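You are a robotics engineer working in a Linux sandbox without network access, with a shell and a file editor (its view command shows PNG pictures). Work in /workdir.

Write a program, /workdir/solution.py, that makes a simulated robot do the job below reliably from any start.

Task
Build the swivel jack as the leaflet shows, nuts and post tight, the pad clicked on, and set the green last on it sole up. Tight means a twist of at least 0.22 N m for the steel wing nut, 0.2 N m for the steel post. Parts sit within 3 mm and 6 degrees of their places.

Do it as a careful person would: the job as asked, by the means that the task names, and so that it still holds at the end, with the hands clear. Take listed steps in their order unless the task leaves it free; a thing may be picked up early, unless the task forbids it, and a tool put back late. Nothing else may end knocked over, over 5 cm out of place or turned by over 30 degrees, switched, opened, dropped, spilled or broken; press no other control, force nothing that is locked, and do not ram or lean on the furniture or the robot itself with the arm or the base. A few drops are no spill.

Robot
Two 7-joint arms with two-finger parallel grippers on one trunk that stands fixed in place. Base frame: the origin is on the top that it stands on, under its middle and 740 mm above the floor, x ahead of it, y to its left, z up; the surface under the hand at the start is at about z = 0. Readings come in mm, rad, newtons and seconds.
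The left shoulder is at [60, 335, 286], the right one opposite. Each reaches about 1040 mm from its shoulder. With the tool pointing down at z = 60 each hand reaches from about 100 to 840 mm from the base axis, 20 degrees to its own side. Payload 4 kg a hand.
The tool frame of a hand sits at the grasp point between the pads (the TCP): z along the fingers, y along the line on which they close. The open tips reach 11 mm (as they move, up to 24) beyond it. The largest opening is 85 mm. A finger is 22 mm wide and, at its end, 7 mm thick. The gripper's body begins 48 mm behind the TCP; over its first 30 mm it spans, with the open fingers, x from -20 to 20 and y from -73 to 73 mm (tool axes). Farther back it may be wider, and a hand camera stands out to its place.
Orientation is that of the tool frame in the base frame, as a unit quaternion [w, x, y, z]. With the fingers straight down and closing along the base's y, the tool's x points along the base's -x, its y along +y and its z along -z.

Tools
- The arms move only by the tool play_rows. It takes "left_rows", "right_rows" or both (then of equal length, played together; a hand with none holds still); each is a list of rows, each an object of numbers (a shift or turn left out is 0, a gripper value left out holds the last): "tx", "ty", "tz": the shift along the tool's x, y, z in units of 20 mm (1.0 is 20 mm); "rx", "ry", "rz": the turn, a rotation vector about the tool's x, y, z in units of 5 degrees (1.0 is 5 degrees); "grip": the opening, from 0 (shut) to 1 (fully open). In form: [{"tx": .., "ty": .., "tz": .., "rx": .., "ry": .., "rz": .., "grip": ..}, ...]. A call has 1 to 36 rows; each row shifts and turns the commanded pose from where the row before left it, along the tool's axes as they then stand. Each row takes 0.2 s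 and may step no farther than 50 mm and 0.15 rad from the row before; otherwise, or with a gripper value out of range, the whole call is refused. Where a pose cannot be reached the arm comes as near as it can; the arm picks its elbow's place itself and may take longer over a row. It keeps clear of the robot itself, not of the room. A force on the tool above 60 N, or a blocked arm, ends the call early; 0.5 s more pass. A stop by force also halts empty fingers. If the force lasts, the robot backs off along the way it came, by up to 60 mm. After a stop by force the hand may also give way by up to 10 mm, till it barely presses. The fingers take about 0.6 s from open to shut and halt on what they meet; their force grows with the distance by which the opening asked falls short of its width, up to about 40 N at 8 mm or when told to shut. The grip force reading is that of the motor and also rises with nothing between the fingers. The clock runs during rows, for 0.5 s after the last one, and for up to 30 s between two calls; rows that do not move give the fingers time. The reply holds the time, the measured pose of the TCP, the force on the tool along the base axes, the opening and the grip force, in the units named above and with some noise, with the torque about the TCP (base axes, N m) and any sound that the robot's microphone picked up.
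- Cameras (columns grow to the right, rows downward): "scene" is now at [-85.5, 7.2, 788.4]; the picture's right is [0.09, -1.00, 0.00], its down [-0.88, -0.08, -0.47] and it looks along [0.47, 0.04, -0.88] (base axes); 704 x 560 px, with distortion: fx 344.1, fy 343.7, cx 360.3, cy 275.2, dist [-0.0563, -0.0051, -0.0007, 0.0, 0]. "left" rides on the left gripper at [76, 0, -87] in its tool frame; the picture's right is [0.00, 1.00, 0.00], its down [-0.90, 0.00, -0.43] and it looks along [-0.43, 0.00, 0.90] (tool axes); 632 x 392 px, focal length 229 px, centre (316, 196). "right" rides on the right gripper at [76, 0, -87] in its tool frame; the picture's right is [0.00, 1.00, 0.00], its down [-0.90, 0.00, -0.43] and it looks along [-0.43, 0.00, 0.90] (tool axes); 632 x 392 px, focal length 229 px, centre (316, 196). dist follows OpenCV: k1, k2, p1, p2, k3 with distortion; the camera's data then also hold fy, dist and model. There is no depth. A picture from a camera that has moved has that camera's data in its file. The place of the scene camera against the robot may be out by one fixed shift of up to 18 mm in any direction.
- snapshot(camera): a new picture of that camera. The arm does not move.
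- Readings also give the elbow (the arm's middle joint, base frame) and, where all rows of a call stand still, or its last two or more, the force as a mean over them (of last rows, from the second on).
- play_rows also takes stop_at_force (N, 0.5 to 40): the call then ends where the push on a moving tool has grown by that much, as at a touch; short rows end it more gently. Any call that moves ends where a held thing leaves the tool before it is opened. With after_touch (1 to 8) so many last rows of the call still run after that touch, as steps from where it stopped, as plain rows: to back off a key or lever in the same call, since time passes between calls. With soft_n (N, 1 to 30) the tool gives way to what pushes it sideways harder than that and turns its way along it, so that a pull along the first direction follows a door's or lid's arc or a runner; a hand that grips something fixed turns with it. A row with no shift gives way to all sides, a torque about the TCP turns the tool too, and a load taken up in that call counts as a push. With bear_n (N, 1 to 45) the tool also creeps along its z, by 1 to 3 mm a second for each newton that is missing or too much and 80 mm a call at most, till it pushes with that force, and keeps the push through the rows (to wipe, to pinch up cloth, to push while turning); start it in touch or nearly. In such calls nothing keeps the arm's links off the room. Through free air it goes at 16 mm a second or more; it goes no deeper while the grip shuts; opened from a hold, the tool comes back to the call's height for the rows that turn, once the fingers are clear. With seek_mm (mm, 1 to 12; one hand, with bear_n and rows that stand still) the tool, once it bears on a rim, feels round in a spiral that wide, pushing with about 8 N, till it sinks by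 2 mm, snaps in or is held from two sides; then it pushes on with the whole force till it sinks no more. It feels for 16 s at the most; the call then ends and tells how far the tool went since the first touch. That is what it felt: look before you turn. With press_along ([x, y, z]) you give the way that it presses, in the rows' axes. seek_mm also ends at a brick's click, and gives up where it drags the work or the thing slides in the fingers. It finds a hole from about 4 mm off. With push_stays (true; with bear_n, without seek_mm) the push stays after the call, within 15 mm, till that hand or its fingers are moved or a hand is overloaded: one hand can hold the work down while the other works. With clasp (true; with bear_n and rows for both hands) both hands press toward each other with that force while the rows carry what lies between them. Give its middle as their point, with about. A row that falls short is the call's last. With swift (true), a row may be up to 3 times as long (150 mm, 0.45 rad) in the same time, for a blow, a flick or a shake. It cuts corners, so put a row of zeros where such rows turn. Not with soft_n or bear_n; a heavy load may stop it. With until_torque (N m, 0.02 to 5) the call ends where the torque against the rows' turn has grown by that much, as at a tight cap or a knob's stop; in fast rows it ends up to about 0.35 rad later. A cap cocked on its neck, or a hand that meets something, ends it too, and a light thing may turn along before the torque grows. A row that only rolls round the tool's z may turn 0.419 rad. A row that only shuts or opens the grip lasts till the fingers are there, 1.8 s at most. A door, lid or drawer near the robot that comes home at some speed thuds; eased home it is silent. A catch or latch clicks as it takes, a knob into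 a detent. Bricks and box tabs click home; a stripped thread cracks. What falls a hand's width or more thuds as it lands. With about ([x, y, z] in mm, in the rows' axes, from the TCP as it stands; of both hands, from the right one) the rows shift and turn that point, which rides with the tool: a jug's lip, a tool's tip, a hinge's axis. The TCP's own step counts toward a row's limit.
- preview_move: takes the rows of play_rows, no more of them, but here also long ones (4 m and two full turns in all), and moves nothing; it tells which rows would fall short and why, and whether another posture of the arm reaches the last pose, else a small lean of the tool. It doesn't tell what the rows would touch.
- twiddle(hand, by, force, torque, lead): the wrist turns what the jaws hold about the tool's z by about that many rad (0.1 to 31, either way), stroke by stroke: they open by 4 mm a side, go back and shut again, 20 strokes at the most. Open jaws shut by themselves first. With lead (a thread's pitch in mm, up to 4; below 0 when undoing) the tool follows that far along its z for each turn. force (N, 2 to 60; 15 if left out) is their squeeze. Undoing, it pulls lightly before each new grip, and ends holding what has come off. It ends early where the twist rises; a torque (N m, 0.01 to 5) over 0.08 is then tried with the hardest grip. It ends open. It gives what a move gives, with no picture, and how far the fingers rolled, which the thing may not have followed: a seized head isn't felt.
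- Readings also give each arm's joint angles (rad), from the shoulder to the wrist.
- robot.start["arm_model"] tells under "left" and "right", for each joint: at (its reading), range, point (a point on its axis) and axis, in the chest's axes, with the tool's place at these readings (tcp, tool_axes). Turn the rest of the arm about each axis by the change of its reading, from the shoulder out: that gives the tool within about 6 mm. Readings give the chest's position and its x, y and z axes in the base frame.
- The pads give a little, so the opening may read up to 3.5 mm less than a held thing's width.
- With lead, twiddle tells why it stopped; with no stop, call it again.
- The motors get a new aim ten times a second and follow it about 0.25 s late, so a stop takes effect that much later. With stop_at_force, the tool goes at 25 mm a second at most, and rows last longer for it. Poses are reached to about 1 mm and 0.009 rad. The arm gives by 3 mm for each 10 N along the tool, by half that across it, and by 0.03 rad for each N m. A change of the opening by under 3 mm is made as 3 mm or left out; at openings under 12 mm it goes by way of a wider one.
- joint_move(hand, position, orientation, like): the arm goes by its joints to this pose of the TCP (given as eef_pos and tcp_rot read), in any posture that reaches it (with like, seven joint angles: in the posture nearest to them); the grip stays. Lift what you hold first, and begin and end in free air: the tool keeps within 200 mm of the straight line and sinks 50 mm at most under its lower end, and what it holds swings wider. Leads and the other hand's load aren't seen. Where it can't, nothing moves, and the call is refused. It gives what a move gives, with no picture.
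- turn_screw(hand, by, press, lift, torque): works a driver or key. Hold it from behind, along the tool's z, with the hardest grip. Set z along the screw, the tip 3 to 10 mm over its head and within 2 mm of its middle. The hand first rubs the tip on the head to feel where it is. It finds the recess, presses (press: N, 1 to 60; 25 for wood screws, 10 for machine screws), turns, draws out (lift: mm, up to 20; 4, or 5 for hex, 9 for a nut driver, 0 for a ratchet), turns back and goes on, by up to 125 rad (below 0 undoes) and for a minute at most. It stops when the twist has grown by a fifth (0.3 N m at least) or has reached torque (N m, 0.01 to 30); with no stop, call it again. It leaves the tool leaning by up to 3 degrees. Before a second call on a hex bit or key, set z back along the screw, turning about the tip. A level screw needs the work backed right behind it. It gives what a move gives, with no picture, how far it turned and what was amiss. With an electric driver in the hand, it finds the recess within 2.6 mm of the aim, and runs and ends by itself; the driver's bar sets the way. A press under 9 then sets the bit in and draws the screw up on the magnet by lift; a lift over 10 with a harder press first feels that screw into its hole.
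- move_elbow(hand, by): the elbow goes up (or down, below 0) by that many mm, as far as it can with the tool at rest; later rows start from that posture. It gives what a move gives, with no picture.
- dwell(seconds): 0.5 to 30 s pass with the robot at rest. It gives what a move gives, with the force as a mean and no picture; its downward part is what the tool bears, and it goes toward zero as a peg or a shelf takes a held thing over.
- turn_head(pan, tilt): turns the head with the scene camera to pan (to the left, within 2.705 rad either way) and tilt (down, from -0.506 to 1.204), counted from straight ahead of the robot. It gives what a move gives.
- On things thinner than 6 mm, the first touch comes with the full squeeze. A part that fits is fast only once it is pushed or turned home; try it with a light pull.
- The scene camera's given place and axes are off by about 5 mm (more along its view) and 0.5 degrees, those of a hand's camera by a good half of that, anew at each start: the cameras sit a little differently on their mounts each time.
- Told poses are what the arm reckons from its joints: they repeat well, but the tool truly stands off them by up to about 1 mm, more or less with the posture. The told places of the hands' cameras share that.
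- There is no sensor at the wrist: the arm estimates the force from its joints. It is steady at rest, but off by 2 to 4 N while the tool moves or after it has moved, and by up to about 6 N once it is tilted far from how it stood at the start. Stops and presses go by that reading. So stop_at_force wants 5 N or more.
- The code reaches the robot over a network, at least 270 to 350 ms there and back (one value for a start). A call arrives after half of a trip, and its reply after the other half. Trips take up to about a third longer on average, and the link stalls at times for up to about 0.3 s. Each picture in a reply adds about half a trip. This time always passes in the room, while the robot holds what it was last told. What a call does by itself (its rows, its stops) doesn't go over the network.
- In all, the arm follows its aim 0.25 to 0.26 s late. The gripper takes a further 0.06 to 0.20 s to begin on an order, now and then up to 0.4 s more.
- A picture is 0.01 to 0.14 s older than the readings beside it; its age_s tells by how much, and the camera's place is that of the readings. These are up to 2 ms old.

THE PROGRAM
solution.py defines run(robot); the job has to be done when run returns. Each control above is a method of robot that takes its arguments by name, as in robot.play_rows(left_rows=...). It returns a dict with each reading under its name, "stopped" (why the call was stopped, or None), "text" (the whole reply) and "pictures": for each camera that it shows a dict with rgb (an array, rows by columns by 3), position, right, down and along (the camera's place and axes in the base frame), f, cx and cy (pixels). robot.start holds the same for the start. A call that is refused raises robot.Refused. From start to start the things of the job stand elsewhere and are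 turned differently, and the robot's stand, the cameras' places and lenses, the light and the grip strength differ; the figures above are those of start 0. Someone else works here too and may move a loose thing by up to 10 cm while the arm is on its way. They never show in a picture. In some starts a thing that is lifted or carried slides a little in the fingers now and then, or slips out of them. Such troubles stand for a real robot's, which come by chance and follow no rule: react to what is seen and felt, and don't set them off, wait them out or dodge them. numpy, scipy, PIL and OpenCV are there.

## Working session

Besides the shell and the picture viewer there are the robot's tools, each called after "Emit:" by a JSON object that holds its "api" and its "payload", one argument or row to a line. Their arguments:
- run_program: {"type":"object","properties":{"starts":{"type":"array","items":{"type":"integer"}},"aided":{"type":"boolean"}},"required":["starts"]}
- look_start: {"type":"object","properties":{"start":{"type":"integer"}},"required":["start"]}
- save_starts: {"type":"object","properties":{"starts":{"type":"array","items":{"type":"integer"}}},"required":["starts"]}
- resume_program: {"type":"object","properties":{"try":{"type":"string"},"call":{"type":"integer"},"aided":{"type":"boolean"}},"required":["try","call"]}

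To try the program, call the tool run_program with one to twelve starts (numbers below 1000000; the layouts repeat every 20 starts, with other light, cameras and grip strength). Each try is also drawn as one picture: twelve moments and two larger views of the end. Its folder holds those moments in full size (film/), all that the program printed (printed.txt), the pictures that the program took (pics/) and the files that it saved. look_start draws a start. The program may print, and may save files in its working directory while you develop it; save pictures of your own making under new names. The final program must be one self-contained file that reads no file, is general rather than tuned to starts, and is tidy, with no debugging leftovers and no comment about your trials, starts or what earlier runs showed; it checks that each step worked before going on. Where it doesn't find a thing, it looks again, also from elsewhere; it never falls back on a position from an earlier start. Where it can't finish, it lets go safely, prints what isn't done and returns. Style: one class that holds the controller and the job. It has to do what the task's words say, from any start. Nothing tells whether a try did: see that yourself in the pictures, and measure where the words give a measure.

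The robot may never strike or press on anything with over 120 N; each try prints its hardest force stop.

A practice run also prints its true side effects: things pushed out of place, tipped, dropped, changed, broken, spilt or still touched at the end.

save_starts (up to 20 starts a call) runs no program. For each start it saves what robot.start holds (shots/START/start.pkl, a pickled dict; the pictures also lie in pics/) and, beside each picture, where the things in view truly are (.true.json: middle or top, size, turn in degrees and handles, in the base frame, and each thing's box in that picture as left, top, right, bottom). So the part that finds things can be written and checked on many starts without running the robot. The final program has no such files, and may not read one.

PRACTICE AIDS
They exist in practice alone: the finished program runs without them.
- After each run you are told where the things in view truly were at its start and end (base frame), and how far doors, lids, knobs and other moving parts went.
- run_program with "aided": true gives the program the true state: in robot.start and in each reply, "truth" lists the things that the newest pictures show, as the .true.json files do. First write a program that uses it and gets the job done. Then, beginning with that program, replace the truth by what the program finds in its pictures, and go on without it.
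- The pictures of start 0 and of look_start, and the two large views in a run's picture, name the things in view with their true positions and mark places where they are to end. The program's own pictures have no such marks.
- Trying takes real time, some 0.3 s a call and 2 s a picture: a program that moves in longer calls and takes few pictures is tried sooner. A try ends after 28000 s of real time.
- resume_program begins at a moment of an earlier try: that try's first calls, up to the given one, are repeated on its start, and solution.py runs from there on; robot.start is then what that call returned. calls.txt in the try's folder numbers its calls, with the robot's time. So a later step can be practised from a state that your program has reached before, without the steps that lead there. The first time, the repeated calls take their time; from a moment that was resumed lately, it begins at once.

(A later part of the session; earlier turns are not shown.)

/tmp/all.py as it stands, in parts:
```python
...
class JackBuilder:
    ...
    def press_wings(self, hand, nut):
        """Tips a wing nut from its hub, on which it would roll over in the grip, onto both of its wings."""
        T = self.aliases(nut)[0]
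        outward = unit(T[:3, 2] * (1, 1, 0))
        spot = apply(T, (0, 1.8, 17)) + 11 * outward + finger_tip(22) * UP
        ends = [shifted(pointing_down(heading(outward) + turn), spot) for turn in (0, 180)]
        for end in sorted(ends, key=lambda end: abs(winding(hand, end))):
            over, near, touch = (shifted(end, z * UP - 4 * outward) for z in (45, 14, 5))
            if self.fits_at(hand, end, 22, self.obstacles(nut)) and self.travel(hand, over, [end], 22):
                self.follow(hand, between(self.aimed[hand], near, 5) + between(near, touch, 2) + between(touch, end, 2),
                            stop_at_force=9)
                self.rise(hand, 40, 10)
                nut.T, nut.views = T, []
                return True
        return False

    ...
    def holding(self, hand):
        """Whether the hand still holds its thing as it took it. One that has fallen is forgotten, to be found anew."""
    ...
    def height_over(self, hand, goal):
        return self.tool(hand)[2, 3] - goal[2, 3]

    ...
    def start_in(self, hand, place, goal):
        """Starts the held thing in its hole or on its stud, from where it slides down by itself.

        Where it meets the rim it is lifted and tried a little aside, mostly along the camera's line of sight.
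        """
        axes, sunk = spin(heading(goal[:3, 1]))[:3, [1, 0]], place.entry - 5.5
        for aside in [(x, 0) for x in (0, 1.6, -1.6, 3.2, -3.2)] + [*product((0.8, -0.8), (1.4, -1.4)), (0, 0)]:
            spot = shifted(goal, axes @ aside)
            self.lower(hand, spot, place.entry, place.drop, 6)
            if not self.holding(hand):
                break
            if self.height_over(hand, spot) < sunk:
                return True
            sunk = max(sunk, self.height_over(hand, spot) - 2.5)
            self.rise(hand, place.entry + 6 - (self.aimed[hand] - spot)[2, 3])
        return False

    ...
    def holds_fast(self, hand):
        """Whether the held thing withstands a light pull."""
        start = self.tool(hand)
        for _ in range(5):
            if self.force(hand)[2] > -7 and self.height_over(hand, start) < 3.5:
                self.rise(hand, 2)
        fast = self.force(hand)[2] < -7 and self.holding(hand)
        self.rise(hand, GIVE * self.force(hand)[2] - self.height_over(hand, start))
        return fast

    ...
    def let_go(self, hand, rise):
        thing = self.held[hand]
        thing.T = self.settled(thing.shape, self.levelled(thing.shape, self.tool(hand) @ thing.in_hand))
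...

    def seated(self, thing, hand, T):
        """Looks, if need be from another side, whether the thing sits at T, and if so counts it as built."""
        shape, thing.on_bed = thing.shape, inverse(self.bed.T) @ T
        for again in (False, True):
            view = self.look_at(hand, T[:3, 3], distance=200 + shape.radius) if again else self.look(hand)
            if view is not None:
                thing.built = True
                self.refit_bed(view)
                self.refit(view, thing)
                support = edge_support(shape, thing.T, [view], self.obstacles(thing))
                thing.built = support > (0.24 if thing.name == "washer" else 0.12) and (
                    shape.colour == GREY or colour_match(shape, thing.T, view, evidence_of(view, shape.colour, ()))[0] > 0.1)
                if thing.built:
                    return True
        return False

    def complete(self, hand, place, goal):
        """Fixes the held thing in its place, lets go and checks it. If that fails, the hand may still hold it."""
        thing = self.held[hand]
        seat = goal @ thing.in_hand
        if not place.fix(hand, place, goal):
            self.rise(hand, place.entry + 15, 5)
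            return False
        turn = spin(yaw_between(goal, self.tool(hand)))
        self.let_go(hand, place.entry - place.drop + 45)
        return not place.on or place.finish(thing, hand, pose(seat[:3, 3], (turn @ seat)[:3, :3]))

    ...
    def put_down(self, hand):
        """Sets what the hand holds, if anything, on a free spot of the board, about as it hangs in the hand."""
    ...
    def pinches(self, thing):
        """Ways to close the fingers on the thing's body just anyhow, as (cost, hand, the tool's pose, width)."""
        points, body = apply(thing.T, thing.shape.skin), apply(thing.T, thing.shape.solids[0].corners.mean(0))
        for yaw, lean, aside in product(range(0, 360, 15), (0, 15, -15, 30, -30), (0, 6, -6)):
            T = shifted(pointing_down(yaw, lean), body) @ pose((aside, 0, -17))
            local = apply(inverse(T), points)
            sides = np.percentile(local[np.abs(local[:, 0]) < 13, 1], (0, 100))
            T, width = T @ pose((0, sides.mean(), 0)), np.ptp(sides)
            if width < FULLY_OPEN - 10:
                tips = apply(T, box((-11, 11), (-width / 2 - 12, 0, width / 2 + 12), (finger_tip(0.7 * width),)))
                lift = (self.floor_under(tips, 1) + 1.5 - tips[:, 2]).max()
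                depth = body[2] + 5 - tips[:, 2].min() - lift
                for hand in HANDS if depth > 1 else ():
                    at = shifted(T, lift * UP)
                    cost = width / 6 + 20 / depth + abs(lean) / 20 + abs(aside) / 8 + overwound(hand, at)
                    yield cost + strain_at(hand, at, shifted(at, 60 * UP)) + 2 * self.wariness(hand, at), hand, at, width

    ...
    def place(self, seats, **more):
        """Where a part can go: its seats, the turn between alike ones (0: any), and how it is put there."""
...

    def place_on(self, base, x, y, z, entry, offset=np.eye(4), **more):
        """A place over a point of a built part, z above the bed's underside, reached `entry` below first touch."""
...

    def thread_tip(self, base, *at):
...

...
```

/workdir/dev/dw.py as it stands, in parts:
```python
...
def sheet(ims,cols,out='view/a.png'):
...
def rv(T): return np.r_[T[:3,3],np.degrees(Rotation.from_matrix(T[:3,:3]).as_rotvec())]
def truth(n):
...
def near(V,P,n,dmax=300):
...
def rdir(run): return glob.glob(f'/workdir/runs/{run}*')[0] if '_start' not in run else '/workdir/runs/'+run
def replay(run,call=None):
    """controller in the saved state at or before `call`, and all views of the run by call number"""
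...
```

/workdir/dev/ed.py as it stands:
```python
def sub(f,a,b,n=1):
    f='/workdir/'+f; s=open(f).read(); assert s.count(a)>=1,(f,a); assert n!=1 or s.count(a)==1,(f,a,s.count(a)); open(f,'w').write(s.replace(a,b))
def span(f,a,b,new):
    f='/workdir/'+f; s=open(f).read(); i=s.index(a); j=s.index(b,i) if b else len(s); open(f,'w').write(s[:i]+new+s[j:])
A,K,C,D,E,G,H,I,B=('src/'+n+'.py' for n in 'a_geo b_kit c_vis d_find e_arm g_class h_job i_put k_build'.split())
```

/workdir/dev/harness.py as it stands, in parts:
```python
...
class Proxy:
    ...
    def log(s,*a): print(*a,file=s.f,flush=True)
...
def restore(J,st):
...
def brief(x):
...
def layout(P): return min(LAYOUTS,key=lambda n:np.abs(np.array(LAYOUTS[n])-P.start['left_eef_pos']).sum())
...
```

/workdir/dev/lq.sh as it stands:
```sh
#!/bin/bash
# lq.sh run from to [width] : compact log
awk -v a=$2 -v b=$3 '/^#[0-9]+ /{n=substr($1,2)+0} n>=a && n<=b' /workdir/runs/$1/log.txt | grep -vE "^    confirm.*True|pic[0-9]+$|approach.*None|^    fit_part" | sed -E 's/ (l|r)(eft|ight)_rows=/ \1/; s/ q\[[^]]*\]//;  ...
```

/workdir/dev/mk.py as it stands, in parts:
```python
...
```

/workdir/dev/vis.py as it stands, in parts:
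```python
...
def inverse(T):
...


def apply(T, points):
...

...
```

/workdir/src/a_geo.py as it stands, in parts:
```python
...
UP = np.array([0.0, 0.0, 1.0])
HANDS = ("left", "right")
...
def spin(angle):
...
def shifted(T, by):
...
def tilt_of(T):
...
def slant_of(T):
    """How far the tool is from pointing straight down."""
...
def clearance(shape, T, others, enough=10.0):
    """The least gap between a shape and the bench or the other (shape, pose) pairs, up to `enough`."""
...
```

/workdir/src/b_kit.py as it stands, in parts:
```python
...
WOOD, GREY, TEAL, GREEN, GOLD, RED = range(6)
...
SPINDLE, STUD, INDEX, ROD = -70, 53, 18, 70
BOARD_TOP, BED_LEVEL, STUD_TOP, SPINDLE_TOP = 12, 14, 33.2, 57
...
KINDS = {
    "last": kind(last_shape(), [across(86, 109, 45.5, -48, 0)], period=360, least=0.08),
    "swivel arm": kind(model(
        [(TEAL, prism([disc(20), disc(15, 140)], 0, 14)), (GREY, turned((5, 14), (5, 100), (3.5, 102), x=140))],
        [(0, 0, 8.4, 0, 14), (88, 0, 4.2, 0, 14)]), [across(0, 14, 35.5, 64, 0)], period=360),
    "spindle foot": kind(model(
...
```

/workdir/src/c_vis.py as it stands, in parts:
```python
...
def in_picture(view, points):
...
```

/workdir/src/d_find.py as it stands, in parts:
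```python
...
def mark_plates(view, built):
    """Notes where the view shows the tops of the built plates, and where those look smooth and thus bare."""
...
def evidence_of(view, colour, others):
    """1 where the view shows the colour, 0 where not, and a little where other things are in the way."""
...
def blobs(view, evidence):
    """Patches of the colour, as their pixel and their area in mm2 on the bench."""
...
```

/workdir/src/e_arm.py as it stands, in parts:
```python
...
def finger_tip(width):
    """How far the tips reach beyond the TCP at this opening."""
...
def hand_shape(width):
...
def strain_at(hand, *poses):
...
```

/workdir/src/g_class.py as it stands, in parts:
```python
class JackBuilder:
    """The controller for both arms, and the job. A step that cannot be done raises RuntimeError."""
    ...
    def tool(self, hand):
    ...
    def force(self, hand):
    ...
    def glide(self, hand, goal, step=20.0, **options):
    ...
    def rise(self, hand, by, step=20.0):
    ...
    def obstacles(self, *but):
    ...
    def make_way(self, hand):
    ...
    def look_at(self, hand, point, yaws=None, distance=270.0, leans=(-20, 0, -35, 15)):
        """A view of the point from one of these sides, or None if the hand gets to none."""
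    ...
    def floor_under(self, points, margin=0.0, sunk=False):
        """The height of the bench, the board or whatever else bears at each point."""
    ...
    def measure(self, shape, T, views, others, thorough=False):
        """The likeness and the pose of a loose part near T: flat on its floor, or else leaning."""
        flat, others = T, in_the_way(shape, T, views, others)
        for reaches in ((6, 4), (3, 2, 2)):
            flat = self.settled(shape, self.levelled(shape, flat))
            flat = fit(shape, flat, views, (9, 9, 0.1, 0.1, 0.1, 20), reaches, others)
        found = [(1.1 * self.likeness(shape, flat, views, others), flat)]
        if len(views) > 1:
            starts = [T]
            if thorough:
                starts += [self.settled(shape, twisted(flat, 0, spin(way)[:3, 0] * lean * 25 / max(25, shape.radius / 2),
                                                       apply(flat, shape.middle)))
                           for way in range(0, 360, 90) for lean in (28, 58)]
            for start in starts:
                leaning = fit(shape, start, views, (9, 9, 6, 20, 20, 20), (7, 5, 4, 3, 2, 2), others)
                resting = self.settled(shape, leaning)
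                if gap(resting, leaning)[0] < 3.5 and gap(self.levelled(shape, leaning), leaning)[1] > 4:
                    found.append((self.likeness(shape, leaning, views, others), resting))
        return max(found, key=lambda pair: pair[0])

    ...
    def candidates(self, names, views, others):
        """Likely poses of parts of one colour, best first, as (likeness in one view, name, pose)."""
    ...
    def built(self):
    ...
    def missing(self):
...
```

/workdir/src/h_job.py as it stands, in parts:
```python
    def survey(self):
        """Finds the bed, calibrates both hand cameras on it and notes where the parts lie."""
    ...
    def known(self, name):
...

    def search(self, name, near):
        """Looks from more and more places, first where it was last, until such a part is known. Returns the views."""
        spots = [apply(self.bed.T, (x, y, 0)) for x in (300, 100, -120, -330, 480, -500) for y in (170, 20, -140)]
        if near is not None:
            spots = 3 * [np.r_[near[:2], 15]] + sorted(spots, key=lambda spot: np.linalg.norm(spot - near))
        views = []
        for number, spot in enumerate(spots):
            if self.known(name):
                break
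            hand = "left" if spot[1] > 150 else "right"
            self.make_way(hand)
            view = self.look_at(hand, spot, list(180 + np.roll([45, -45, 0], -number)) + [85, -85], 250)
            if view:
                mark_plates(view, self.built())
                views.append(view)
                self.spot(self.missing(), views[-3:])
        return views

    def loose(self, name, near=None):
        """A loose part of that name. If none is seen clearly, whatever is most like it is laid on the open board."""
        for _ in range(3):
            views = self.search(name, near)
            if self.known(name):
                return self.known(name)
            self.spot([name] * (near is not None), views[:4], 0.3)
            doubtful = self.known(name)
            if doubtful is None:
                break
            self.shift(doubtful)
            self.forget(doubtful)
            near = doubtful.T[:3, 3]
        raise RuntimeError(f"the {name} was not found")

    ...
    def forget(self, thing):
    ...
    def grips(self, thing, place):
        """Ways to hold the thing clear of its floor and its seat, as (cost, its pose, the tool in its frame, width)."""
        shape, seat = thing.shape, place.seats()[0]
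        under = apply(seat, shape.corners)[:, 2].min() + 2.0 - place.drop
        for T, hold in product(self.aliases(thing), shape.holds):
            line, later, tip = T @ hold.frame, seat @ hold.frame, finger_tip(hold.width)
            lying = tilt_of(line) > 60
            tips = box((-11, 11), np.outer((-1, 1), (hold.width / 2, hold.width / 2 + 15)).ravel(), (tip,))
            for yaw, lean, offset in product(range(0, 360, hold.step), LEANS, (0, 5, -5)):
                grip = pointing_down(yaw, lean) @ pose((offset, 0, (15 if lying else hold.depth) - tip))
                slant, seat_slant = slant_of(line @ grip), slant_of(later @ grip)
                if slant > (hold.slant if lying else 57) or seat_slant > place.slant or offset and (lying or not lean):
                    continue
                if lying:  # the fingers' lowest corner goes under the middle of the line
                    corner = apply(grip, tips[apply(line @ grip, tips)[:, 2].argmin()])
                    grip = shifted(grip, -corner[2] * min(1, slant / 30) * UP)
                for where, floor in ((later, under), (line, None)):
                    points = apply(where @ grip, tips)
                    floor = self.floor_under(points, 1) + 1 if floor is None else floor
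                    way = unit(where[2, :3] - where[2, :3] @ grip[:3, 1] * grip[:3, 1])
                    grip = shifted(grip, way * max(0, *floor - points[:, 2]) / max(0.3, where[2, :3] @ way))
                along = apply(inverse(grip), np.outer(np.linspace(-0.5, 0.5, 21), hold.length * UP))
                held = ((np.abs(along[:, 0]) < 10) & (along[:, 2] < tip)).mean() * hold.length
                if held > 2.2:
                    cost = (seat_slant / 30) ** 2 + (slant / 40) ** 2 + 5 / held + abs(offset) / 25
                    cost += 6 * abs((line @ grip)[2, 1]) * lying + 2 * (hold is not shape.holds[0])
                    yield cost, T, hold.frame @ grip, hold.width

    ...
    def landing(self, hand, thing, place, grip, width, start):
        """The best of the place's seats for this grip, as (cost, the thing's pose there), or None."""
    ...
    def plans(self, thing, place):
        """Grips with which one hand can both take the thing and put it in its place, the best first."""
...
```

```bash
cd /workdir; awk '/^#67 /,/^#85 /' runs/022_start51/log.txt | cut -c1-250; grep -h "take <washer" runs/022_*/log.txt | sed -E 's/ +/ /g' | cut -c1-170
```

```text
#67 c0 pic18
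    refit_bed [-0.  -0.2 -0.2] yaw-0.04 sup0.55 True
    refit spindle foot [ 0.1  0.1 -0. ] sup0.30
    seated <spindle foot [251.7 282.2  23.9  -0.   -0.   89.6] s0.32> left [251.6 282.4  24.   -0.   -0.   89.9] -> True 
    fit_part spindle foot . -> <spindle foot [251.7 282.2  23.9  -0.   -0.   89.6] s0.32> 
===== fit_part spindle foot done at call 67 t 122.9
#69 t127 c0  left_rows=9 p[280.8, 584.9, 109.6] F[-2.6, -0.5, 1.9] M[-0.08, -0.35, -0.01] w85.1 g0.0 q[-0.6, 0.6, -0.0, 1.9, 0.3, 1.0, 0.4] 
#70 c0 pic19
    confirm <washer [274.2 584.6  20.2   0.    0.   -1.5] s0.41> . -> True by [ 0.2 -0.6  0. ]
    approach <washer [274.2 584.6  20.2   0.    0.   -1.5] s0.41> . -> <plan left c2.6 at[280.7 584.6  43.7] lean24 slant24 open40> 
#72 t132 c0  left_rows=15 stop_at_force=9 p[281.9, 584.4, 44.1] F[-2.6, -2.4, 3.3] M[0.14, -0.43, -0.09] w39.9 g0.1 q[-0.6, 0.7, 0.0, 1.9, 0.3, 0.9, 0.4] 
#73 t134 c0  left_rows=1 p[284.5, 585.1, 48.4] F[1.8, -0.9, 11.2] M[-0.07, -0.25, -0.21] w0.0 g39.0 q[-0.6, 0.7, 0.0, 1.9, 0.3, 0.9, 0.4] 
#74 t136 c0  left_rows=1 p[284.5, 585.1, 48.6] F[-1.3, 0.1, 2.3] M[-0.12, -0.29, -0.21] w39.9 g0.0 q[-0.6, 0.7, 0.0, 1.9, 0.3, 0.9, 0.4] 
    shun left [ 280.7  584.6   43.7 -176.1   -0.    37.4] -> None 
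#75 t137 c0  left_rows=3 p[282.0, 584.3, 104.1] F[-0.6, -0.7, 0.8] M[-0.02, -0.03, -0.31] w39.9 g0.1 q[-0.6, 0.6, -0.0, 1.9, 0.3, 1.0, 0.4] 
    take <washer [274.2 584.6  20.2   0.    0.   -1.5] s0.41> <plan left c2.6 at[280.7 584.6  43.7] lean24 slant24 open40> -> False 
#77 t140 c0  left_rows=2 p[231.2, 585.4, 109.4] F[-0.2, -1.4, 0.8] M[0.12, 0.0, -0.03] w85.1 g0.0 q[-0.7, 0.5, 0.0, 2.0, 0.3, 1.0, 0.5] 
#78 c0 pic20
    confirm <washer [224.1 584.6  20.2   0.   -0.    3.2] s0.39> . -> True by [ 0.2 -0.7  0. ]
    spot  -> None <washer [271.9 584.2  20.2  -0.    0.   -1.2] s0.52>
    approach <washer [224.1 584.6  20.2   0.   -0.    3.2] s0.39> . -> <plan left c2.6 at[230.7 584.6  43.7] lean24 slant24 open40> 
#80 t145 c0  left_rows=15 stop_at_force=9 p[231.4, 584.3, 44.7] F[0.1, -1.4, 1.8] M[0.11, 0.1, 0.08] w40.3 g0.0 q[-0.7, 0.7, 0.0, 2.0, 0.4, 0.8, 0.4] 
#81 t146 c0  left_rows=1 p[233.4, 584.8, 48.5] F[0.4, 0.2, 11.4] M[-0.28, -0.3, -0.03] w0.0 g38.4 q[-0.7, 0.7, 0.0, 2.0, 0.4, 0.8, 0.4] 
#82 t148 c0  left_rows=1 p[233.4, 584.8, 48.6] F[-0.9, -0.9, 0.8] M[-0.1, -0.06, -0.11] w39.9 g0.0 q[-0.7, 0.7, 0.0, 2.0, 0.4, 0.8, 0.4] 
    shun left [ 230.7  584.6   43.7 -176.1   -0.    37.4] -> None 
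#83 t150 c0  left_rows=3 p[231.6, 584.5, 104.8] F[-2.3, -1.0, 1.0] M[-0.09, -0.29, -0.21] w39.9 g0.1 q[-0.7, 0.5, 0.0, 2.0, 0.3, 0.9, 0.5] 
    take <washer [224.1 584.6  20.2   0.   -0.    3.2] s0.39> <plan left c2.6 at[230.7 584.6  43.7] lean24 slant24 open40> -> False 
    shun left [224.1 584.6  46.  142.8 109.6  -0. ] -> None 
#85 t154 c0  left_rows=13 p[224.3, 584.3, 96.2] F[-1.8, -2.8, 1.2] M[0.39, -0.34, 0.02] w31.9 g0.1 q[-0.8, 0.4, 0.2, 2.3, -0.2, 0.5, -0.1] 
 take <washer [272.4 584.7 20.2 0. 0. 0.1] s0.41> <plan left c3.5 at[266.1 586.4 43.7] lean24 slant24 open40> -> True 
 take <washer [223.7 585.4 20.2 0. -0. -2.7] s0.47> <plan left c1.8 at[223.2 585.1 41.3] lean0 slant0 open40> -> True 
 take <washer [274.2 584.6 20.2 0. 0. -1.5] s0.41> <plan left c2.6 at[280.7 584.6 43.7] lean24 slant24 open40> -> False 
 take <washer [224.1 584.6 20.2 0. -0. 3.2] s0.39> <plan left c2.6 at[230.7 584.6 43.7] lean24 slant24 open40> -> False 
 take <washer [270.7 585.2 20.2 0. 0. -1.6] s0.50> <plan left c3.7 at[268.8 585.7 43.7] lean24 slant24 open40> -> True 
 take <washer [222.4 584.3 20.2 0. 0. 0.5] s0.50> <plan left c3.5 at[216.1 586. 43.7] lean24 slant24 open40> -> True 
 take <washer [322.3 484. 20.2 -0. 0. -3.9] s0.42> <plan left c1.9 at[322.8 483.9 41.3] lean0 slant0 open40> -> True 
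 take <washer [272.3 484. 20.2 0. -0. -0.4] s0.37> <plan left c1.7 at[272.8 484. 41.3] lean0 slant0 open40> -> True 
 take <washer [322.3 485.5 19.9 0. -0. 0.8] s0.53> <plan left c1.9 at[322.5 485.1 41. ] lean0 slant0 open40> -> True 
 take <washer [272.4 485.1 19.9 0. -0. -3.7] s0.58> <plan left c1.7 at[272.3 485. 41. ] lean0 slant0 open40> -> True 
 take <washer [273.6 535.2 19.9 0. 0. -5. ] s0.52> <plan left c2.5 at[280.2 535.2 43.4] lean24 slant24 open40> -> True 
 take <washer [223.5 534.9 20. 0. -0. -1.2] s0.50> <plan left c1.9 at[223.1 534.9 41.1] lean0 slant0 open40> -> True 
 take <washer [323.4 484.8 19.9 0. -0. -2.1] s0.51> <plan left c1.8 at[323.1 484.9 41. ] lean0 slant0 open40> -> True 
 take <washer [273.3 484.9 19.9 0. -0. -0. ] s0.58> <plan left c1.7 at[273.3 484.9 41. ] lean0 slant0 open40> -> True 
 take <washer [323.3 384.5 20. 0. -0. -1.7] s0.56> <plan left c1.6 at[323. 384.7 41.1] lean0 slant0 open40> -> True 
 take <washer [273.4 384.7 20. -0. -0. -0.2] s0.50> <plan left c1.7 at[276.5 384.6 42.8] lean12 slant12 open40> -> True 
 take <washer [321.6 484.7 19.8 -0. -0. 0.1] s0.55> <plan left c1.9 at[322.1 484.3 40.9] lean0 slant0 open40> -> True 
 take <washer [271.6 484.5 19.8 0. -0. -3.8] s0.43> <plan left c1.7 at[272.2 484.3 41. ] lean0 slant0 open40> -> True 
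 take <washer [222.3 535.2 20. 0. 0. 1.8] s0.38> <plan left c2.5 at[228.9 535.2 43.5] lean24 slant24 open40> -> True 
 take <washer [272.4 535. 20. -0. 0. -2.6] s0.42> <plan left c1.6 at[272.5 535. 41.1] lean0 slant0 open40> -> True 
```

```bash
cd /workdir; grep "=====" runs/022_start59/log.txt | tr '\n' ';' | sed 's/===== fit_part//g; s/done at call//g'; echo; grep -nE "60 N|blocked|leant|above|left the tool|refit_bed.*False|find_bed" runs/022_start59/log.txt | cut -c1-260
```

```text
===== survey   35 t 57.7; index block  51 t 97.1; spindle foot  70 t 130.6; washer  88 t 159.7; washer  114 t 197.9; wing nut  261 t 534.1; wing nut  389 t 821.8; bearing ring  408 t 869.4; swivel arm  434 t 924.6; collar  450 t 950.6; index pin  475 t 993.8;
713:#541 t1108 c0  right_rows=10 p[383.4, 142.8, 130.9] F[-0.5, 1.0, -0.7] M[-0.06, -0.12, 0.13] w0.0 g33.9 q[0.9, 0.8, -0.1, 1.3, 0.1, 1.1, 1.7] stops so far: 3, the hardest at 82 N stopped in row 7 (right hand): the held thing left the tool; the commanded po
```

```bash
cd /workdir; dev/lq.sh 022_start59 476 548 210 | head -110
```

```text
#477 t998 r10 p[286.6,-60.1,102.5] F[-1.6,-1.4,-1.6] Mz0.13 w85.2 
#481 t1003 r12 p[287.5,-60.7,102.7] F[0.2,0.1,-0.5] Mz-0.01 w84.8 
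#484 t1007 r12 p[286.8,-59.8,102.9] F[-1.2,-0.7,-0.8] Mz0.11 w84.8 
 pinpoint moved [0. -0.3 -0. ] share(tool) [-0.2 -0.1 0. ] sup0.56
 approach <post [286.6 -60.4 12. 5.2] s0.39> . -> <plan right.8 at[286.6 -60.5 37.9] lean0 slant0 open43.4> 
#485 t1011 r14 sf=9 p[286.5,-60.5,37.7] F[0.3,0.8,-0.3] Mz-0.02 w44.0 
#486 t1012 r1 p[286.6,-60.4,38.0] F[0.1,0.6,-0.3] Mz-0.02 w25.6 
 held post w25.6 in_hand [-0.1 -0.2 11.7] seems [-0.4 -0. 0.6] turn 0.2
#488 t1014 r3 p[286.6,-60.6,78.4] F[1.1,1.7,-1.7] Mz-0.02 w25.6 
 take -> True 
#490 t1019 r14 p[250.9,233.3,140.8] F[0.3,-0.8,-0.4] Mz-0.04 w25.6 
 regard post still [-0.2 0.1 0.5] turn 0.6 sup 0.47
 refit_bed [-0. 0.4 0.2] yaw0.08 sup0.47 True
 refit thread [-0.1 ] sup0.37
#493 t1023 r12 p[249.4,232.6,141.4] F[-0.8,-0.6,-1.7] Mz0.03 w25.6 
#496 t1027 r12 p[250.3,233.2,140.0] F[-0.1,0.8,-2.4] Mz0.18 w25.6 
 pinpoint moved [-0.2 0.1 0. ] share(tool) [-0.1 0.3 0. ] sup0.37
#497 t1028 r3 p[250.2,233.0,108.6] F[-0.2,-0.3,-0.5] Mz0.12 w25.6 
#498 t1031 r7 sf=7 p[250.4,233.4,105.0] F[0.1,0.9,-1.4] Mz0.02 w25.6 r7 FORCE
 lower h=7.1 of 8 off(tool) [-0.6 0. ]
#499 t1036 r18 bear_n=5 p[250.5,232.9,102.0] F[-1.4,-4.6,4.2] Mz0.14 w25.6 
#500 t1037 r1 p[250.5,232.9,102.0] F[-1.1,-3.5,1.4] Mz0.14 w25.6 
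#501 t1038 r1 p[250.5,233.0,102.0] F[-0.7,-2.5,-1.9] Mz0.13 w25.6 
#502 t1040 r1 p[250.5,233.0,102.0] F[0.1,-2.0,-7.0] Mz0.1 w25.6 
#503 t1041 r1 p[250.5,233.0,102.0] F[-0.3,-3.6,-4.3] Mz0.13 w25.6 
 holds_fast right -> False 
#504 t1046 r10 p[250.5,234.4,104.0] F[-1.5,0.0,-0.8] Mz0.07 w34.0 
#505 t1047 r1 p[249.2,233.0,105.3] F[-0.4,0.5,-1.5] Mz0.02 w34.0 
#506 t1048 r1 p[249.3,233.5,105.4] F[0.1,2.0,-1.6] Mz0.03 w25.6 
#508 t1054 r18 bear_n=5 p[251.1,232.8,104.4] F[1.1,-4.1,7.2] Mz0.15 w25.6 
#509 t1055 r1 p[251.1,232.8,104.4] F[1.9,-2.7,4.0] Mz0.14 w25.6 
#510 t1056 r1 p[251.0,232.8,104.4] F[2.3,-1.4,0.8] Mz0.14 w25.6 
#511 t1057 r1 p[251.0,232.8,104.4] F[2.7,-0.2,-0.1] Mz0.13 w25.6 
#512 t1059 r1 p[251.1,232.8,104.4] F[2.2,1.6,-4.3] Mz0.06 w25.6 
#513 t1060 r1 p[251.1,232.8,104.4] F[2.4,2.6,-7.0] Mz0.08 w25.6 
#514 t1061 r1 p[251.1,232.8,104.4] F[2.1,1.5,-4.0] Mz0.09 w25.6 
 holds_fast right -> False 
#515 t1066 r10 p[249.6,233.8,103.5] F[-2.5,0.0,-0.8] Mz0.14 w34.0 
#516 t1066 r1 p[249.5,233.2,105.7] F[-1.3,0.0,-1.5] Mz0.05 w34.0 
#517 t1068 r1 p[249.6,233.3,105.6] F[-1.7,-0.1,-1.4] Mz0.05 w25.6 
#519 t1074 r18 bear_n=5 p[251.0,233.0,104.8] F[-0.1,-2.6,6.8] Mz0.03 w25.6 
#520 t1075 r1 p[251.0,233.0,104.8] F[0.3,-1.4,4.2] Mz0.04 w25.6 
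#521 t1076 r1 p[251.0,233.0,104.8] F[1.1,0.3,1.3] Mz0.02 w25.6 
#522 t1077 r1 p[250.9,233.0,104.8] F[1.9,1.8,-0.8] Mz0.01 w25.6 
#523 t1078 r1 p[250.9,233.0,104.8] F[2.3,3.1,-4.1] Mz0.02 w25.6 
#524 t1079 r1 p[250.9,233.0,104.8] F[2.6,4.3,-7.0] Mz0.01 w25.6 
#525 t1080 r1 p[250.9,233.0,104.7] F[2.3,3.2,-3.9] Mz0.03 w25.6 
 holds_fast right -> False 
#526 t1085 r10 p[250.1,233.7,102.7] F[-0.5,0.9,-1.4] Mz0.06 w34.0 
#527 t1086 r1 p[249.5,233.1,105.6] F[-0.3,-0.4,-2.2] Mz-0.01 w34.0 
#528 t1088 r1 p[249.6,233.3,105.7] F[0.2,0.9,-2.0] Mz0.0 w25.6 
 screw_on right . [249.8 233.5 97.9 23.6 178.4 0. ] -> False 
#530 t1090 r5 p[247.5,231.6,109.4] F[0.2,7.2,-28.1] Mz0.03 w25.6 
 rescue right <post [286.6 -60.4 12. 5.2] s0.39> . -> False 
#531 t1093 move_elbow hand=right by=120.15386228277531 p[245.9,231.7,106.8] F[0.0,10.5,-24.4] Mz0.09 w25.6 
#533 t1096 r7 p[413.5,69.0,106.2] F[-17.0,-17.1,19.9] Mz0.13 w25.6 
#535 t1098 r7 p[414.6,67.8,95.7] F[0.5,4.2,-18.8] Mz0.19 w25.2 stops so far: 1,the hardest at 69 N r7 the force on the tool passed its limit at 69 N (the readings are from after the stop)
#537 t1102 r9 p[268.6,-46.7,99.6] F[-4.3,-0.6,-20.1] Mz0.05 w25.2 stops so far: 2,the hardest at 82 N r9 the force on the tool passed its limit at 82 N (the readings are from after the stop)
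#539 t1105 r8 p[271.5,-47.4,96.6] F[0.5,-1.0,-18.2] Mz0.05 w25.2 stops so far: 3,the hardest at 82 N r8 the force on the tool passed its limit at 62 N (the readings are from after the stop)
#541 t1108 r10 p[383.4,142.8,130.9] F[-0.5,1.0,-0.7] Mz0.13 w0.0 stops so far: 3,the hardest at 82 N r7 the held thing left the tool
#543 t1110 r6 p[415.6,193.9,63.1] F[-1.4,0.5,-1.0] Mz0.14 w0.0 stops so far: 3,the hardest at 82 N
#544 t1113 r10 sf=7 p[415.6,193.3,35.6] F[-2.6,-2.4,-0.9] Mz0.07 w0.0 stops so far: 3,the hardest at 82 N r10 FORCE
#545 t1114 r1 p[415.7,193.3,35.4] F[-1.2,-1.8,-1.6] Mz0.03 w34.8 stops so far: 3,the hardest at 82 N
#546 t1116 r3 p[415.8,193.3,95.6] F[0.8,-0.9,-2.8] Mz0.07 w34.8 stops so far: 3,the hardest at 82 N
 put_down right -> None 
#548 t1118 r2 p[415.1,193.2,103.3] F[-0.6,-0.4,-0.6] Mz-0.02 w85.2 stops so far: 3,the hardest at 82 N
```

```bash
cd /workdir; cat > /tmp/e.py <<'EOF'
exec(open('/workdir/dev/ed.py').read())
sub(I,'fast = self.force(hand)[2] < -7 and','fast = self.force(hand)[2] <= -7 and')
sub(I,'''    def seated(self, thing, hand, T):''','''    def lift(self, hand, by):
        """Lifts what the hand holds, or lets go of it if it turns out to be stuck fast."""
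        start = self.aimed[hand]
        if self.glide(hand, shifted(start, by * UP), 5, stop_at_force=14):
            self.glide(hand, start, 5)
            self.let_go(hand, by + 30) if self.holding(hand) else self.rise(hand, by)

    def seated(self, thing, hand, T):''')
sub(I,'''            self.glide(hand, start, 5)
            self.let_go(hand, by + 30) if self.holding(hand) else self.rise(hand, by)
''','''            if self.holding(hand) and self.height_over(hand, start) < 10:
                self.glide(hand, start, 5)
                self.let_go(hand, 30)
            self.rise(hand, by, 5)
''')
sub(I,'''            self.rise(hand, place.entry + 15, 5)
            return False''','''            self.lift(hand, place.entry + 15)
            return False''')
sub(I,'''                self.rise(hand, 40, 10)
                self.put_down(hand)''','''                self.lift(hand, 40)
                self.put_down(hand)''')
sub(I,'place.entry - 5.5','place.entry - 5')
sub(B,'drop=5,','drop=6.5,')
sub(I,'(0, 15, -15, 30, -30), (0, 6, -6)):','(0, 12, -12, 28, -28), (0, 7, -7)):')
sub(I,'''                lift = (self.floor_under(tips, 1) + 1.5 - tips[:, 2]).max()
                depth = body[2] + 5 - tips[:, 2].min() - lift
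''','''                lift = (self.floor_under(tips, 1) + 0.5 - tips[:, 2]).max()
                depth = body[2] + 3.5 - apply(T, (-aside, 0, finger_tip(width)))[2] - lift
''')
sub(H,'LEANS, (0, 5, -5)):','LEANS, (0, 6, -6) if thin else (0, 5, -5)):')
sub(H,'            lying = tilt_of(line) > 60\n','            lying, thin = tilt_of(line) > 60, hold.length < 5\n')
sub(H,'floor = self.floor_under(points, 1) + 1 if floor is None else floor','floor = self.floor_under(points, 1) + 1 - 0.7 * thin if floor is None else floor')
sub(H,'''                    cost += 6 * abs(''','''                    cost += 2 * thin / max(0.5, tip - along[10, 2])
                    cost += 6 * abs(''')
EOF
python3 /tmp/e.py; cat > /tmp/t.py <<'EOF'
exec(open('/workdir/dev/dw.py').read())
def load(run,n):
    R=pickle.load(open(rdir(run)+'/replies.pkl','rb')); J=JackBuilder(Record(start=R[0])); restore(J,pickle.load(open(rdir(run)+f'/state_{n}.pkl','rb')))
    J.reading=[r for r in R[:n+1] if isinstance(r,dict) and 'left_eef_pos' in r][-1]; return J
for n in (67,115):
  J=load('022_start51',n)
  for y in (-STUD,STUD):
    stud=J.thread_tip(J.bed,SPINDLE,y,STUD_TOP); place=J.place_on(stud,0,0,20,13,drop=6.5,fine=True)
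    for t in J.things:
        if t.name=='washer' and not t.built:
            print(brief(t),y)
            for p in islice(J.plans(t,place),2): print('   ',brief(p),apply(inverse(p.grip),t.shape.middle))
for c,h,at,w in sorted(J.pinches(J.known('washer')),key=lambda w:w[0])[:3]: print(round(c,1),h,rv(at),round(w),apply(inverse(at)@J.known('washer').T,(0,0,2)))
EOF
python3 /tmp/t.py
cat > dev/s_survey.py <<'EOF'
def script(J,P):
    P.log("layout",layout(P)); J.survey()
EOF
python3 dev/mk.py dev/s_survey.py
```

```text
<washer [274.  585.2  20.2   0.    0.    0.4] s0.42> -53
    <plan left c3.8 at[275.  585.5  42.2] lean24 slant24 open40> [ 7.2  0.  18.7]
    <plan left c4.8 at[278.4 586.4  41.7] lean36 slant36 open40> [ 7.7  0.  18.5]
<washer [223.9 585.3  20.2   0.    0.    0. ] s0.40> -53
    <plan left c3.7 at[224.9 585.3  42.2] lean24 slant24 open40> [ 7.2 -0.  18.7]
    <plan left c3.7 at[230.4 585.3  42.2] lean24 slant24 open40> [ 2.1 -0.  20.9]
<washer [274.  585.2  20.2   0.    0.    0.4] s0.42> 53
    <plan left c2.5 at[274.  585.2  39.8] lean0 slant0 open40> [-0.  -0.  17.6]
    <plan left c2.6 at[277.3 585.2  41.6] lean12 slant12 open40> [ 0.8 -0.  19.6]
<washer [223.9 585.3  20.2   0.    0.    0. ] s0.40> 53
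    <plan left c2.6 at[223.9 585.3  39.8] lean0 slant0 open40> [-0.  -0.  17.6]
    <plan left c2.6 at[227.2 585.3  41.6] lean12 slant12 open40> [ 0.8 -0.  19.6]
<washer [242.2 467.8  12.2   0.    0.   -0.7] s0.53> -53
<washer [242.2 467.8  12.2   0.    0.   -0.7] s0.53> 53
10.3 left [239.3 466.1  38.7 170.   45.6 -17.9] 22 [ 8.3  0.  23.3]
10.3 left [239.9 465.4  38.7 161.3  66.8 -17. ] 22 [ 8.3 -0.  23.3]
10.3 left [239.  466.9  38.7 176.   23.2 -18.5] 22 [ 8.3 -0.  23.3]
```

Emit:
{"api": "run_program", "payload": {
  "starts": [57,77],
  "aided": true
}}

```text
start 57: the program ran to its end; ended at 196 s after 107 calls; force stops 0; side effects: none; picture: runs/023_start57/film.png
truly, at the start (base frame, mm): spindle foot middle [303.0, 358.0, 40.0], turned -90.0 degrees; steel washer middle [273.0, 535.0, 22.0], turned -90.0 degrees; steel washer middle [323.0, 535.0, 22.0], turned -90.0 degrees; index block middle [203.0, 487.0, 22.0], turned -43.0 degrees; brass bearing ring middle [91.0, -185.0, 4.0], turned 41.0 degrees; swivel arm middle [448.0, 165.0, 63.0], turned -90.0 degrees; black collar middle [338.0, -87.0, 16.0], turned 33.0 degrees; brass last pin middle [488.0, -27.0, 33.0], turned -90.0 degrees; red index pin middle [442.0, 0.0, 21.0], turned -105.0 degrees; long toe sleeve middle [400.0, 83.0, 41.0], turned -77.0 degrees; yellow spacer middle [187.0, -15.0, 5.0], turned -63.0 degrees; yellow spacer middle [125.0, -38.0, 5.0], turned 117.0 degrees; toe saddle middle [409.0, -163.0, 23.0], turned -134.0 degrees; green last middle [559.0, 498.0, 63.0], turned -46.0 degrees; steel wing nut middle [199.0, 84.0, 9.0], turned 69.0 degrees; steel wing nut middle [272.0, -75.0, 21.0], turned 156.0 degrees
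truly, at the end (base frame, mm): spindle foot middle [303.0, 358.0, 40.0], turned -90.0 degrees; steel washer middle [273.0, 535.0, 22.0], turned -90.0 degrees; steel washer middle [323.0, 535.0, 22.0], turned -90.0 degrees; index block middle [203.0, 487.0, 22.0], turned -43.0 degrees; brass bearing ring middle [91.0, -185.0, 4.0], turned 41.0 degrees; swivel arm middle [448.0, 165.0, 63.0], turned -90.0 degrees; black collar middle [338.0, -87.0, 16.0], turned 33.0 degrees; brass last pin middle [488.0, -27.0, 33.0], turned -90.0 degrees; red index pin middle [442.0, 0.0, 21.0], turned -105.0 degrees; long toe sleeve middle [400.0, 83.0, 41.0], turned -77.0 degrees; yellow spacer middle [187.0, -15.0, 5.0], turned -63.0 degrees; yellow spacer middle [125.0, -38.0, 5.0], turned 117.0 degrees; toe saddle middle [409.0, -163.0, 23.0], turned -134.0 degrees; green last middle [559.0, 498.0, 63.0], turned -46.0 degrees; steel wing nut middle [199.0, 84.0, 9.0], turned 69.0 degrees; steel wing nut middle [272.0, -75.0, 21.0], turned 156.0 degrees
         ~~~~~~~~^^
  File "solution.py", line 2114, in f
    r=g(*a,**k); extra=''
  File "solution.py", line 1115, in survey
    self.loose(name)
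    ~~~~~~~~~~^^^^^^
  File "solution.py", line 1152, in loose
    raise RuntimeError(f"the {name} was not found")
RuntimeError: the last was not found

start 77: the program ran to its end; ended at 195 s after 103 calls; force stops 0; side effects: none; picture: runs/023_start77/film.png
truly, at the start (base frame, mm): spindle foot middle [303.0, 358.0, 40.0], turned -90.0 degrees; steel washer middle [273.0, 535.0, 22.0], turned -90.0 degrees; steel washer middle [323.0, 535.0, 22.0], turned -90.0 degrees; index block middle [203.0, 487.0, 22.0], turned -43.0 degrees; brass bearing ring middle [91.0, -185.0, 4.0], turned 41.0 degrees; swivel arm middle [448.0, 165.0, 63.0], turned -90.0 degrees; black collar middle [338.0, -87.0, 16.0], turned 33.0 degrees; brass last pin middle [488.0, -27.0, 33.0], turned -90.0 degrees; red index pin middle [442.0, 0.0, 21.0], turned -105.0 degrees; long toe sleeve middle [400.0, 83.0, 41.0], turned -77.0 degrees; yellow spacer middle [187.0, -15.0, 5.0], turned -63.0 degrees; yellow spacer middle [125.0, -38.0, 5.0], turned 117.0 degrees; toe saddle middle [409.0, -163.0, 23.0], turned -134.0 degrees; green last middle [559.0, 498.0, 63.0], turned -46.0 degrees; steel wing nut middle [199.0, 84.0, 9.0], turned 69.0 degrees; steel wing nut middle [272.0, -75.0, 21.0], turned 156.0 degrees
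truly, at the end (base frame, mm): spindle foot middle [303.0, 358.0, 40.0], turned -90.0 degrees; steel washer middle [273.0, 535.0, 22.0], turned -90.0 degrees; steel washer middle [323.0, 535.0, 22.0], turned -90.0 degrees; index block middle [203.0, 487.0, 22.0], turned -43.0 degrees; brass bearing ring middle [91.0, -185.0, 4.0], turned 41.0 degrees; swivel arm middle [448.0, 165.0, 63.0], turned -90.0 degrees; black collar middle [338.0, -87.0, 16.0], turned 33.0 degrees; brass last pin middle [488.0, -27.0, 33.0], turned -90.0 degrees; red index pin middle [442.0, 0.0, 21.0], turned -105.0 degrees; long toe sleeve middle [400.0, 83.0, 41.0], turned -77.0 degrees; yellow spacer middle [187.0, -15.0, 5.0], turned -63.0 degrees; yellow spacer middle [125.0, -38.0, 5.0], turned 117.0 degrees; toe saddle middle [409.0, -163.0, 23.0], turned -134.0 degrees; green last middle [559.0, 498.0, 63.0], turned -46.0 degrees; steel wing nut middle [199.0, 84.0, 9.0], turned 69.0 degrees; steel wing nut middle [272.0, -75.0, 21.0], turned 156.0 degrees
```

```bash
cd /workdir; cat > /tmp/t.py <<'EOF'
exec(open('/workdir/dev/dw.py').read())
J,V=replay('023_start57'); shape=KINDS['last']; o=J.obstacles(); ims=[]
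print([t for t in truth(17) if 'green' in t['name']])
for k,v in V.items():
    if in_picture(v,np.array([[559,498,63.]])).all():
        ev=evidence_of(v,GREEN,o); im=v.rgb[:,:,::-1].copy(); im[ev==np.float32(0.3)]//=2; im[ev>.5,0]=255
        print(k,[(p.round(),round(a)) for p,a in blobs(v,ev) if a>500],[(round(s,2),rv(T)) for s,n,T in J.candidates(['last'],[v],o)])
        ims.append(cv2.resize(im,None,fx=.6,fy=.6))
sheet(ims,3)
EOF
python3 /tmp/t.py
```

```text
[{'name': 'green last', 'centre': [559.0, 498.0, 63.0], 'size': [224.0, 80.0, 109.0], 'yaw': -46.0, 'tilt': 8, 'foot_top_z': [-5.0, 131.0], 'box': [372, 140, 506, 221]}]
23 [(array([220.,  56.]), 27424)] [(np.float64(0.05), array([552.9, 491.1,  12. ,   0. ,  -0. , -39.6])), (np.float64(0.05), array([549.8, 500.4,  12. ,  -0. ,  -0. , -48.8]))]
73 [(array([353.,  66.]), 23337)] [(np.float64(0.07), array([547.3, 502.9,  12. ,   0. ,   0. , -49.5])), (np.float64(0.05), array([553.2, 491.1,  12. ,   0. ,   0. , -40.9]))]
101 [(array([488., 211.]), 14601)] [(np.float64(0.07), array([549.6, 503.8,  12. ,   0. ,  -0. , -49.3])), (np.float64(0.04), array([556.2, 503.4,  12. ,  -0. ,   0. , -40.8]))]
```

View /workdir/view/a.png

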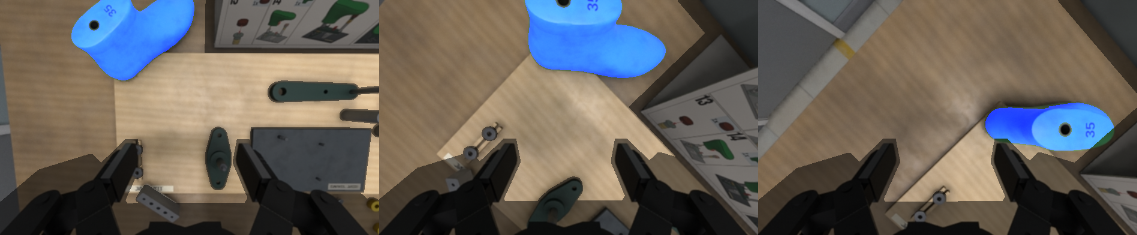

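```bash
cd /workdir; cat > /tmp/e.py <<'EOF'
exec(open('/workdir/dev/ed.py').read())
sub(G,'        if len(views) > 1:\n            starts = [T]','        if len(views) > 1 or shape.radius > 50:\n            starts = [T]')
sub(H,'cost += 2 * thin /','cost += 3 * thin /')
span(H,'    def search(','    def loose(','''    def search(self, name, near):
        """Looks for such a part where it was last, then all over, and closely at whatever is a little like it."""
        spots = [apply(self.bed.T, (x, y, 0)) for x in (300, 100, -120, -330, 480, -500) for y in (170, 20, -140)]
        views, hints = [], []
        if near is not None:
            hints.append(np.r_[near[:2], 15])
            spots = 3 * hints + sorted(spots, key=lambda spot: np.linalg.norm(spot - near))
        while spots and not self.known(name):
            spot = spots.pop(0)
            hand = "left" if spot[1] > 150 else "right"
            self.make_way(hand)
            view = self.look_at(hand, spot, [*np.roll([225, 135, 180], -len(views)), 265, 95], 230 + KINDS[name].radius)
            if view:
                mark_plates(view, self.built())
                views.append(view)
                self.spot(self.missing(), views[-3:])
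                for score, _, T in self.candidates([name], [view], self.obstacles())[:1]:
                    at = apply(T, KINDS[name].middle)
                    if score > KINDS[name].least / 2 and all(np.linalg.norm(at - hint) > 70 for hint in hints):
                        hints.append(at)
                        spots = [at, at, *spots]
        return views

''')
EOF
python3 /tmp/e.py; cat >> dev/dw.py <<'EOF'
def load(run,n):
    R=pickle.load(open(rdir(run)+'/replies.pkl','rb')); J=JackBuilder(Record(start=R[0])); restore(J,pickle.load(open(rdir(run)+f'/state_{n}.pkl','rb')))
    J.reading=[r for r in R[:n+1] if isinstance(r,dict) and 'left_eef_pos' in r][-1]; J.aimed={h:J.tool(h) for h in HANDS}; return J
EOF
cat > /tmp/t.py <<'EOF'
exec(open('/workdir/dev/dw.py').read())
for run in ('023_start57','023_start77'):
  J,V=replay(run)
  for k,v in V.items():
    if in_picture(v,np.array([[559,498,63.]])).all():
        J.spot(['last'],[v]); t=J.known('last'); print(k,brief(t),t and apply(t.T,t.shape.middle)); J.forget(t)
J=load('022_start51',115); t=J.known('washer')
stud=J.thread_tip(J.bed,SPINDLE,53,STUD_TOP); place=J.place_on(stud,0,0,20,13,drop=6.5,fine=True)
seen=set()
for c,T,g,w in J.grips(t,place):
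    k=(round(slant_of(T@g)),*apply(inverse(g),(0,0,2)).round(1))
    if k not in seen: seen.add(k); print(k,round(c,1),min(strain_at('left',T@spin(a)@g) for a in range(0,360,15)))
EOF
python3 /tmp/t.py
```

```text
23 None None
73 <last [552.  496.8   8.7  -3.    6.9 -46.1] s0.25> [559.1 497.7  62.8]
101 <last [543.1 505.2  12.7  -3.2  10.  -46.4] s0.19> [552.8 505.1  66.4]
23 <last [550.1 504.9  12.1  -0.   -0.  -51.4] s0.09> [550.2 505.7  66.6]
77 <last [548.7 500.5  12.8   2.8   3.9 -47.7] s0.09> [551.  497.5  67.1]
103 <last [545.5 502.9  15.   -5.1   2.  -46.9] s0.13> [549.2 507.2  69.2]
(0, np.float64(-0.0), np.float64(0.0), np.float64(22.4)) 3.1 inf
(12, np.float64(7.5), np.float64(0.0), np.float64(23.1)) 5.2 0.08943200961254694
(12, np.float64(-7.5), np.float64(0.0), np.float64(23.1)) 5.2 0.15797106786393622
(24, np.float64(9.1), np.float64(0.0), np.float64(23.1)) 5.8 0.0
(24, np.float64(-9.1), np.float64(-0.0), np.float64(23.1)) 5.8 0.06853891945200942
(50, np.float64(9.1), np.float64(-0.0), np.float64(23.7)) 12.4 0.0
(50, np.float64(-9.1), np.float64(0.0), np.float64(23.7)) 12.4 0.2741556778080377
```

```bash
cd /workdir; cat > /tmp/t.py <<'EOF'
exec(open('/workdir/dev/dw.py').read())
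J=load('022_start51',115); t=J.known('washer')
stud=J.thread_tip(J.bed,SPINDLE,53,STUD_TOP); place=J.place_on(stud,0,0,20,13,drop=6.5,fine=True); o=J.obstacles(t)
for c,T,g,w in J.grips(t,place):
    at=T@g; s=strain_at('left',at,shifted(at,60*UP))
    if s<0.3 and slant_of(at)<30: print(round(slant_of(at)),round(c,1),round(s,2),[round(clearance(hand_shape(x),at,o,3),2) for x in (40,33,28,24,22)],[round(clearance(hand_shape(x),at,[(t.shape,T)],3),2) for x in (40,33,28)],J.landing('left',t,place,g,w,at) is not None)
print([brief(x) for x in J.things if np.linalg.norm(x.T[:3,3]-t.T[:3,3])<130])
EOF
python3 /tmp/t.py | tail -8
```

```text
24 5.8 0.0 [np.float64(1.42), np.float64(0.7), np.float64(0.32), np.float64(0.09), np.float64(-0.0)] [3, 3, np.float64(2.93)] True
24 5.8 0.06 [np.float64(1.42), np.float64(0.7), np.float64(0.32), np.float64(0.09), np.float64(-0.0)] [3, 3, np.float64(2.93)] True
24 5.8 0.25 [np.float64(1.41), np.float64(0.7), np.float64(0.31), np.float64(0.08), np.float64(-0.01)] [3, 3, np.float64(2.93)] True
24 5.8 0.27 [np.float64(1.4), np.float64(0.69), np.float64(0.31), np.float64(0.08), np.float64(-0.01)] [3, 3, np.float64(2.93)] True
24 5.8 0.11 [np.float64(1.4), np.float64(0.69), np.float64(0.31), np.float64(0.08), np.float64(-0.01)] [3, 3, np.float64(2.93)] True
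12 5.2 0.3 [np.float64(1.5), np.float64(0.73), np.float64(0.33), np.float64(0.08), np.float64(-0.02)] [3, 3, np.float64(2.93)] True
24 5.8 0.07 [np.float64(1.39), np.float64(0.68), np.float64(0.3), np.float64(0.07), np.float64(-0.02)] [3, 3, np.float64(2.93)] True
['<washer [242.2 467.8  12.2   0.    0.   -0.7] s0.53>']
```

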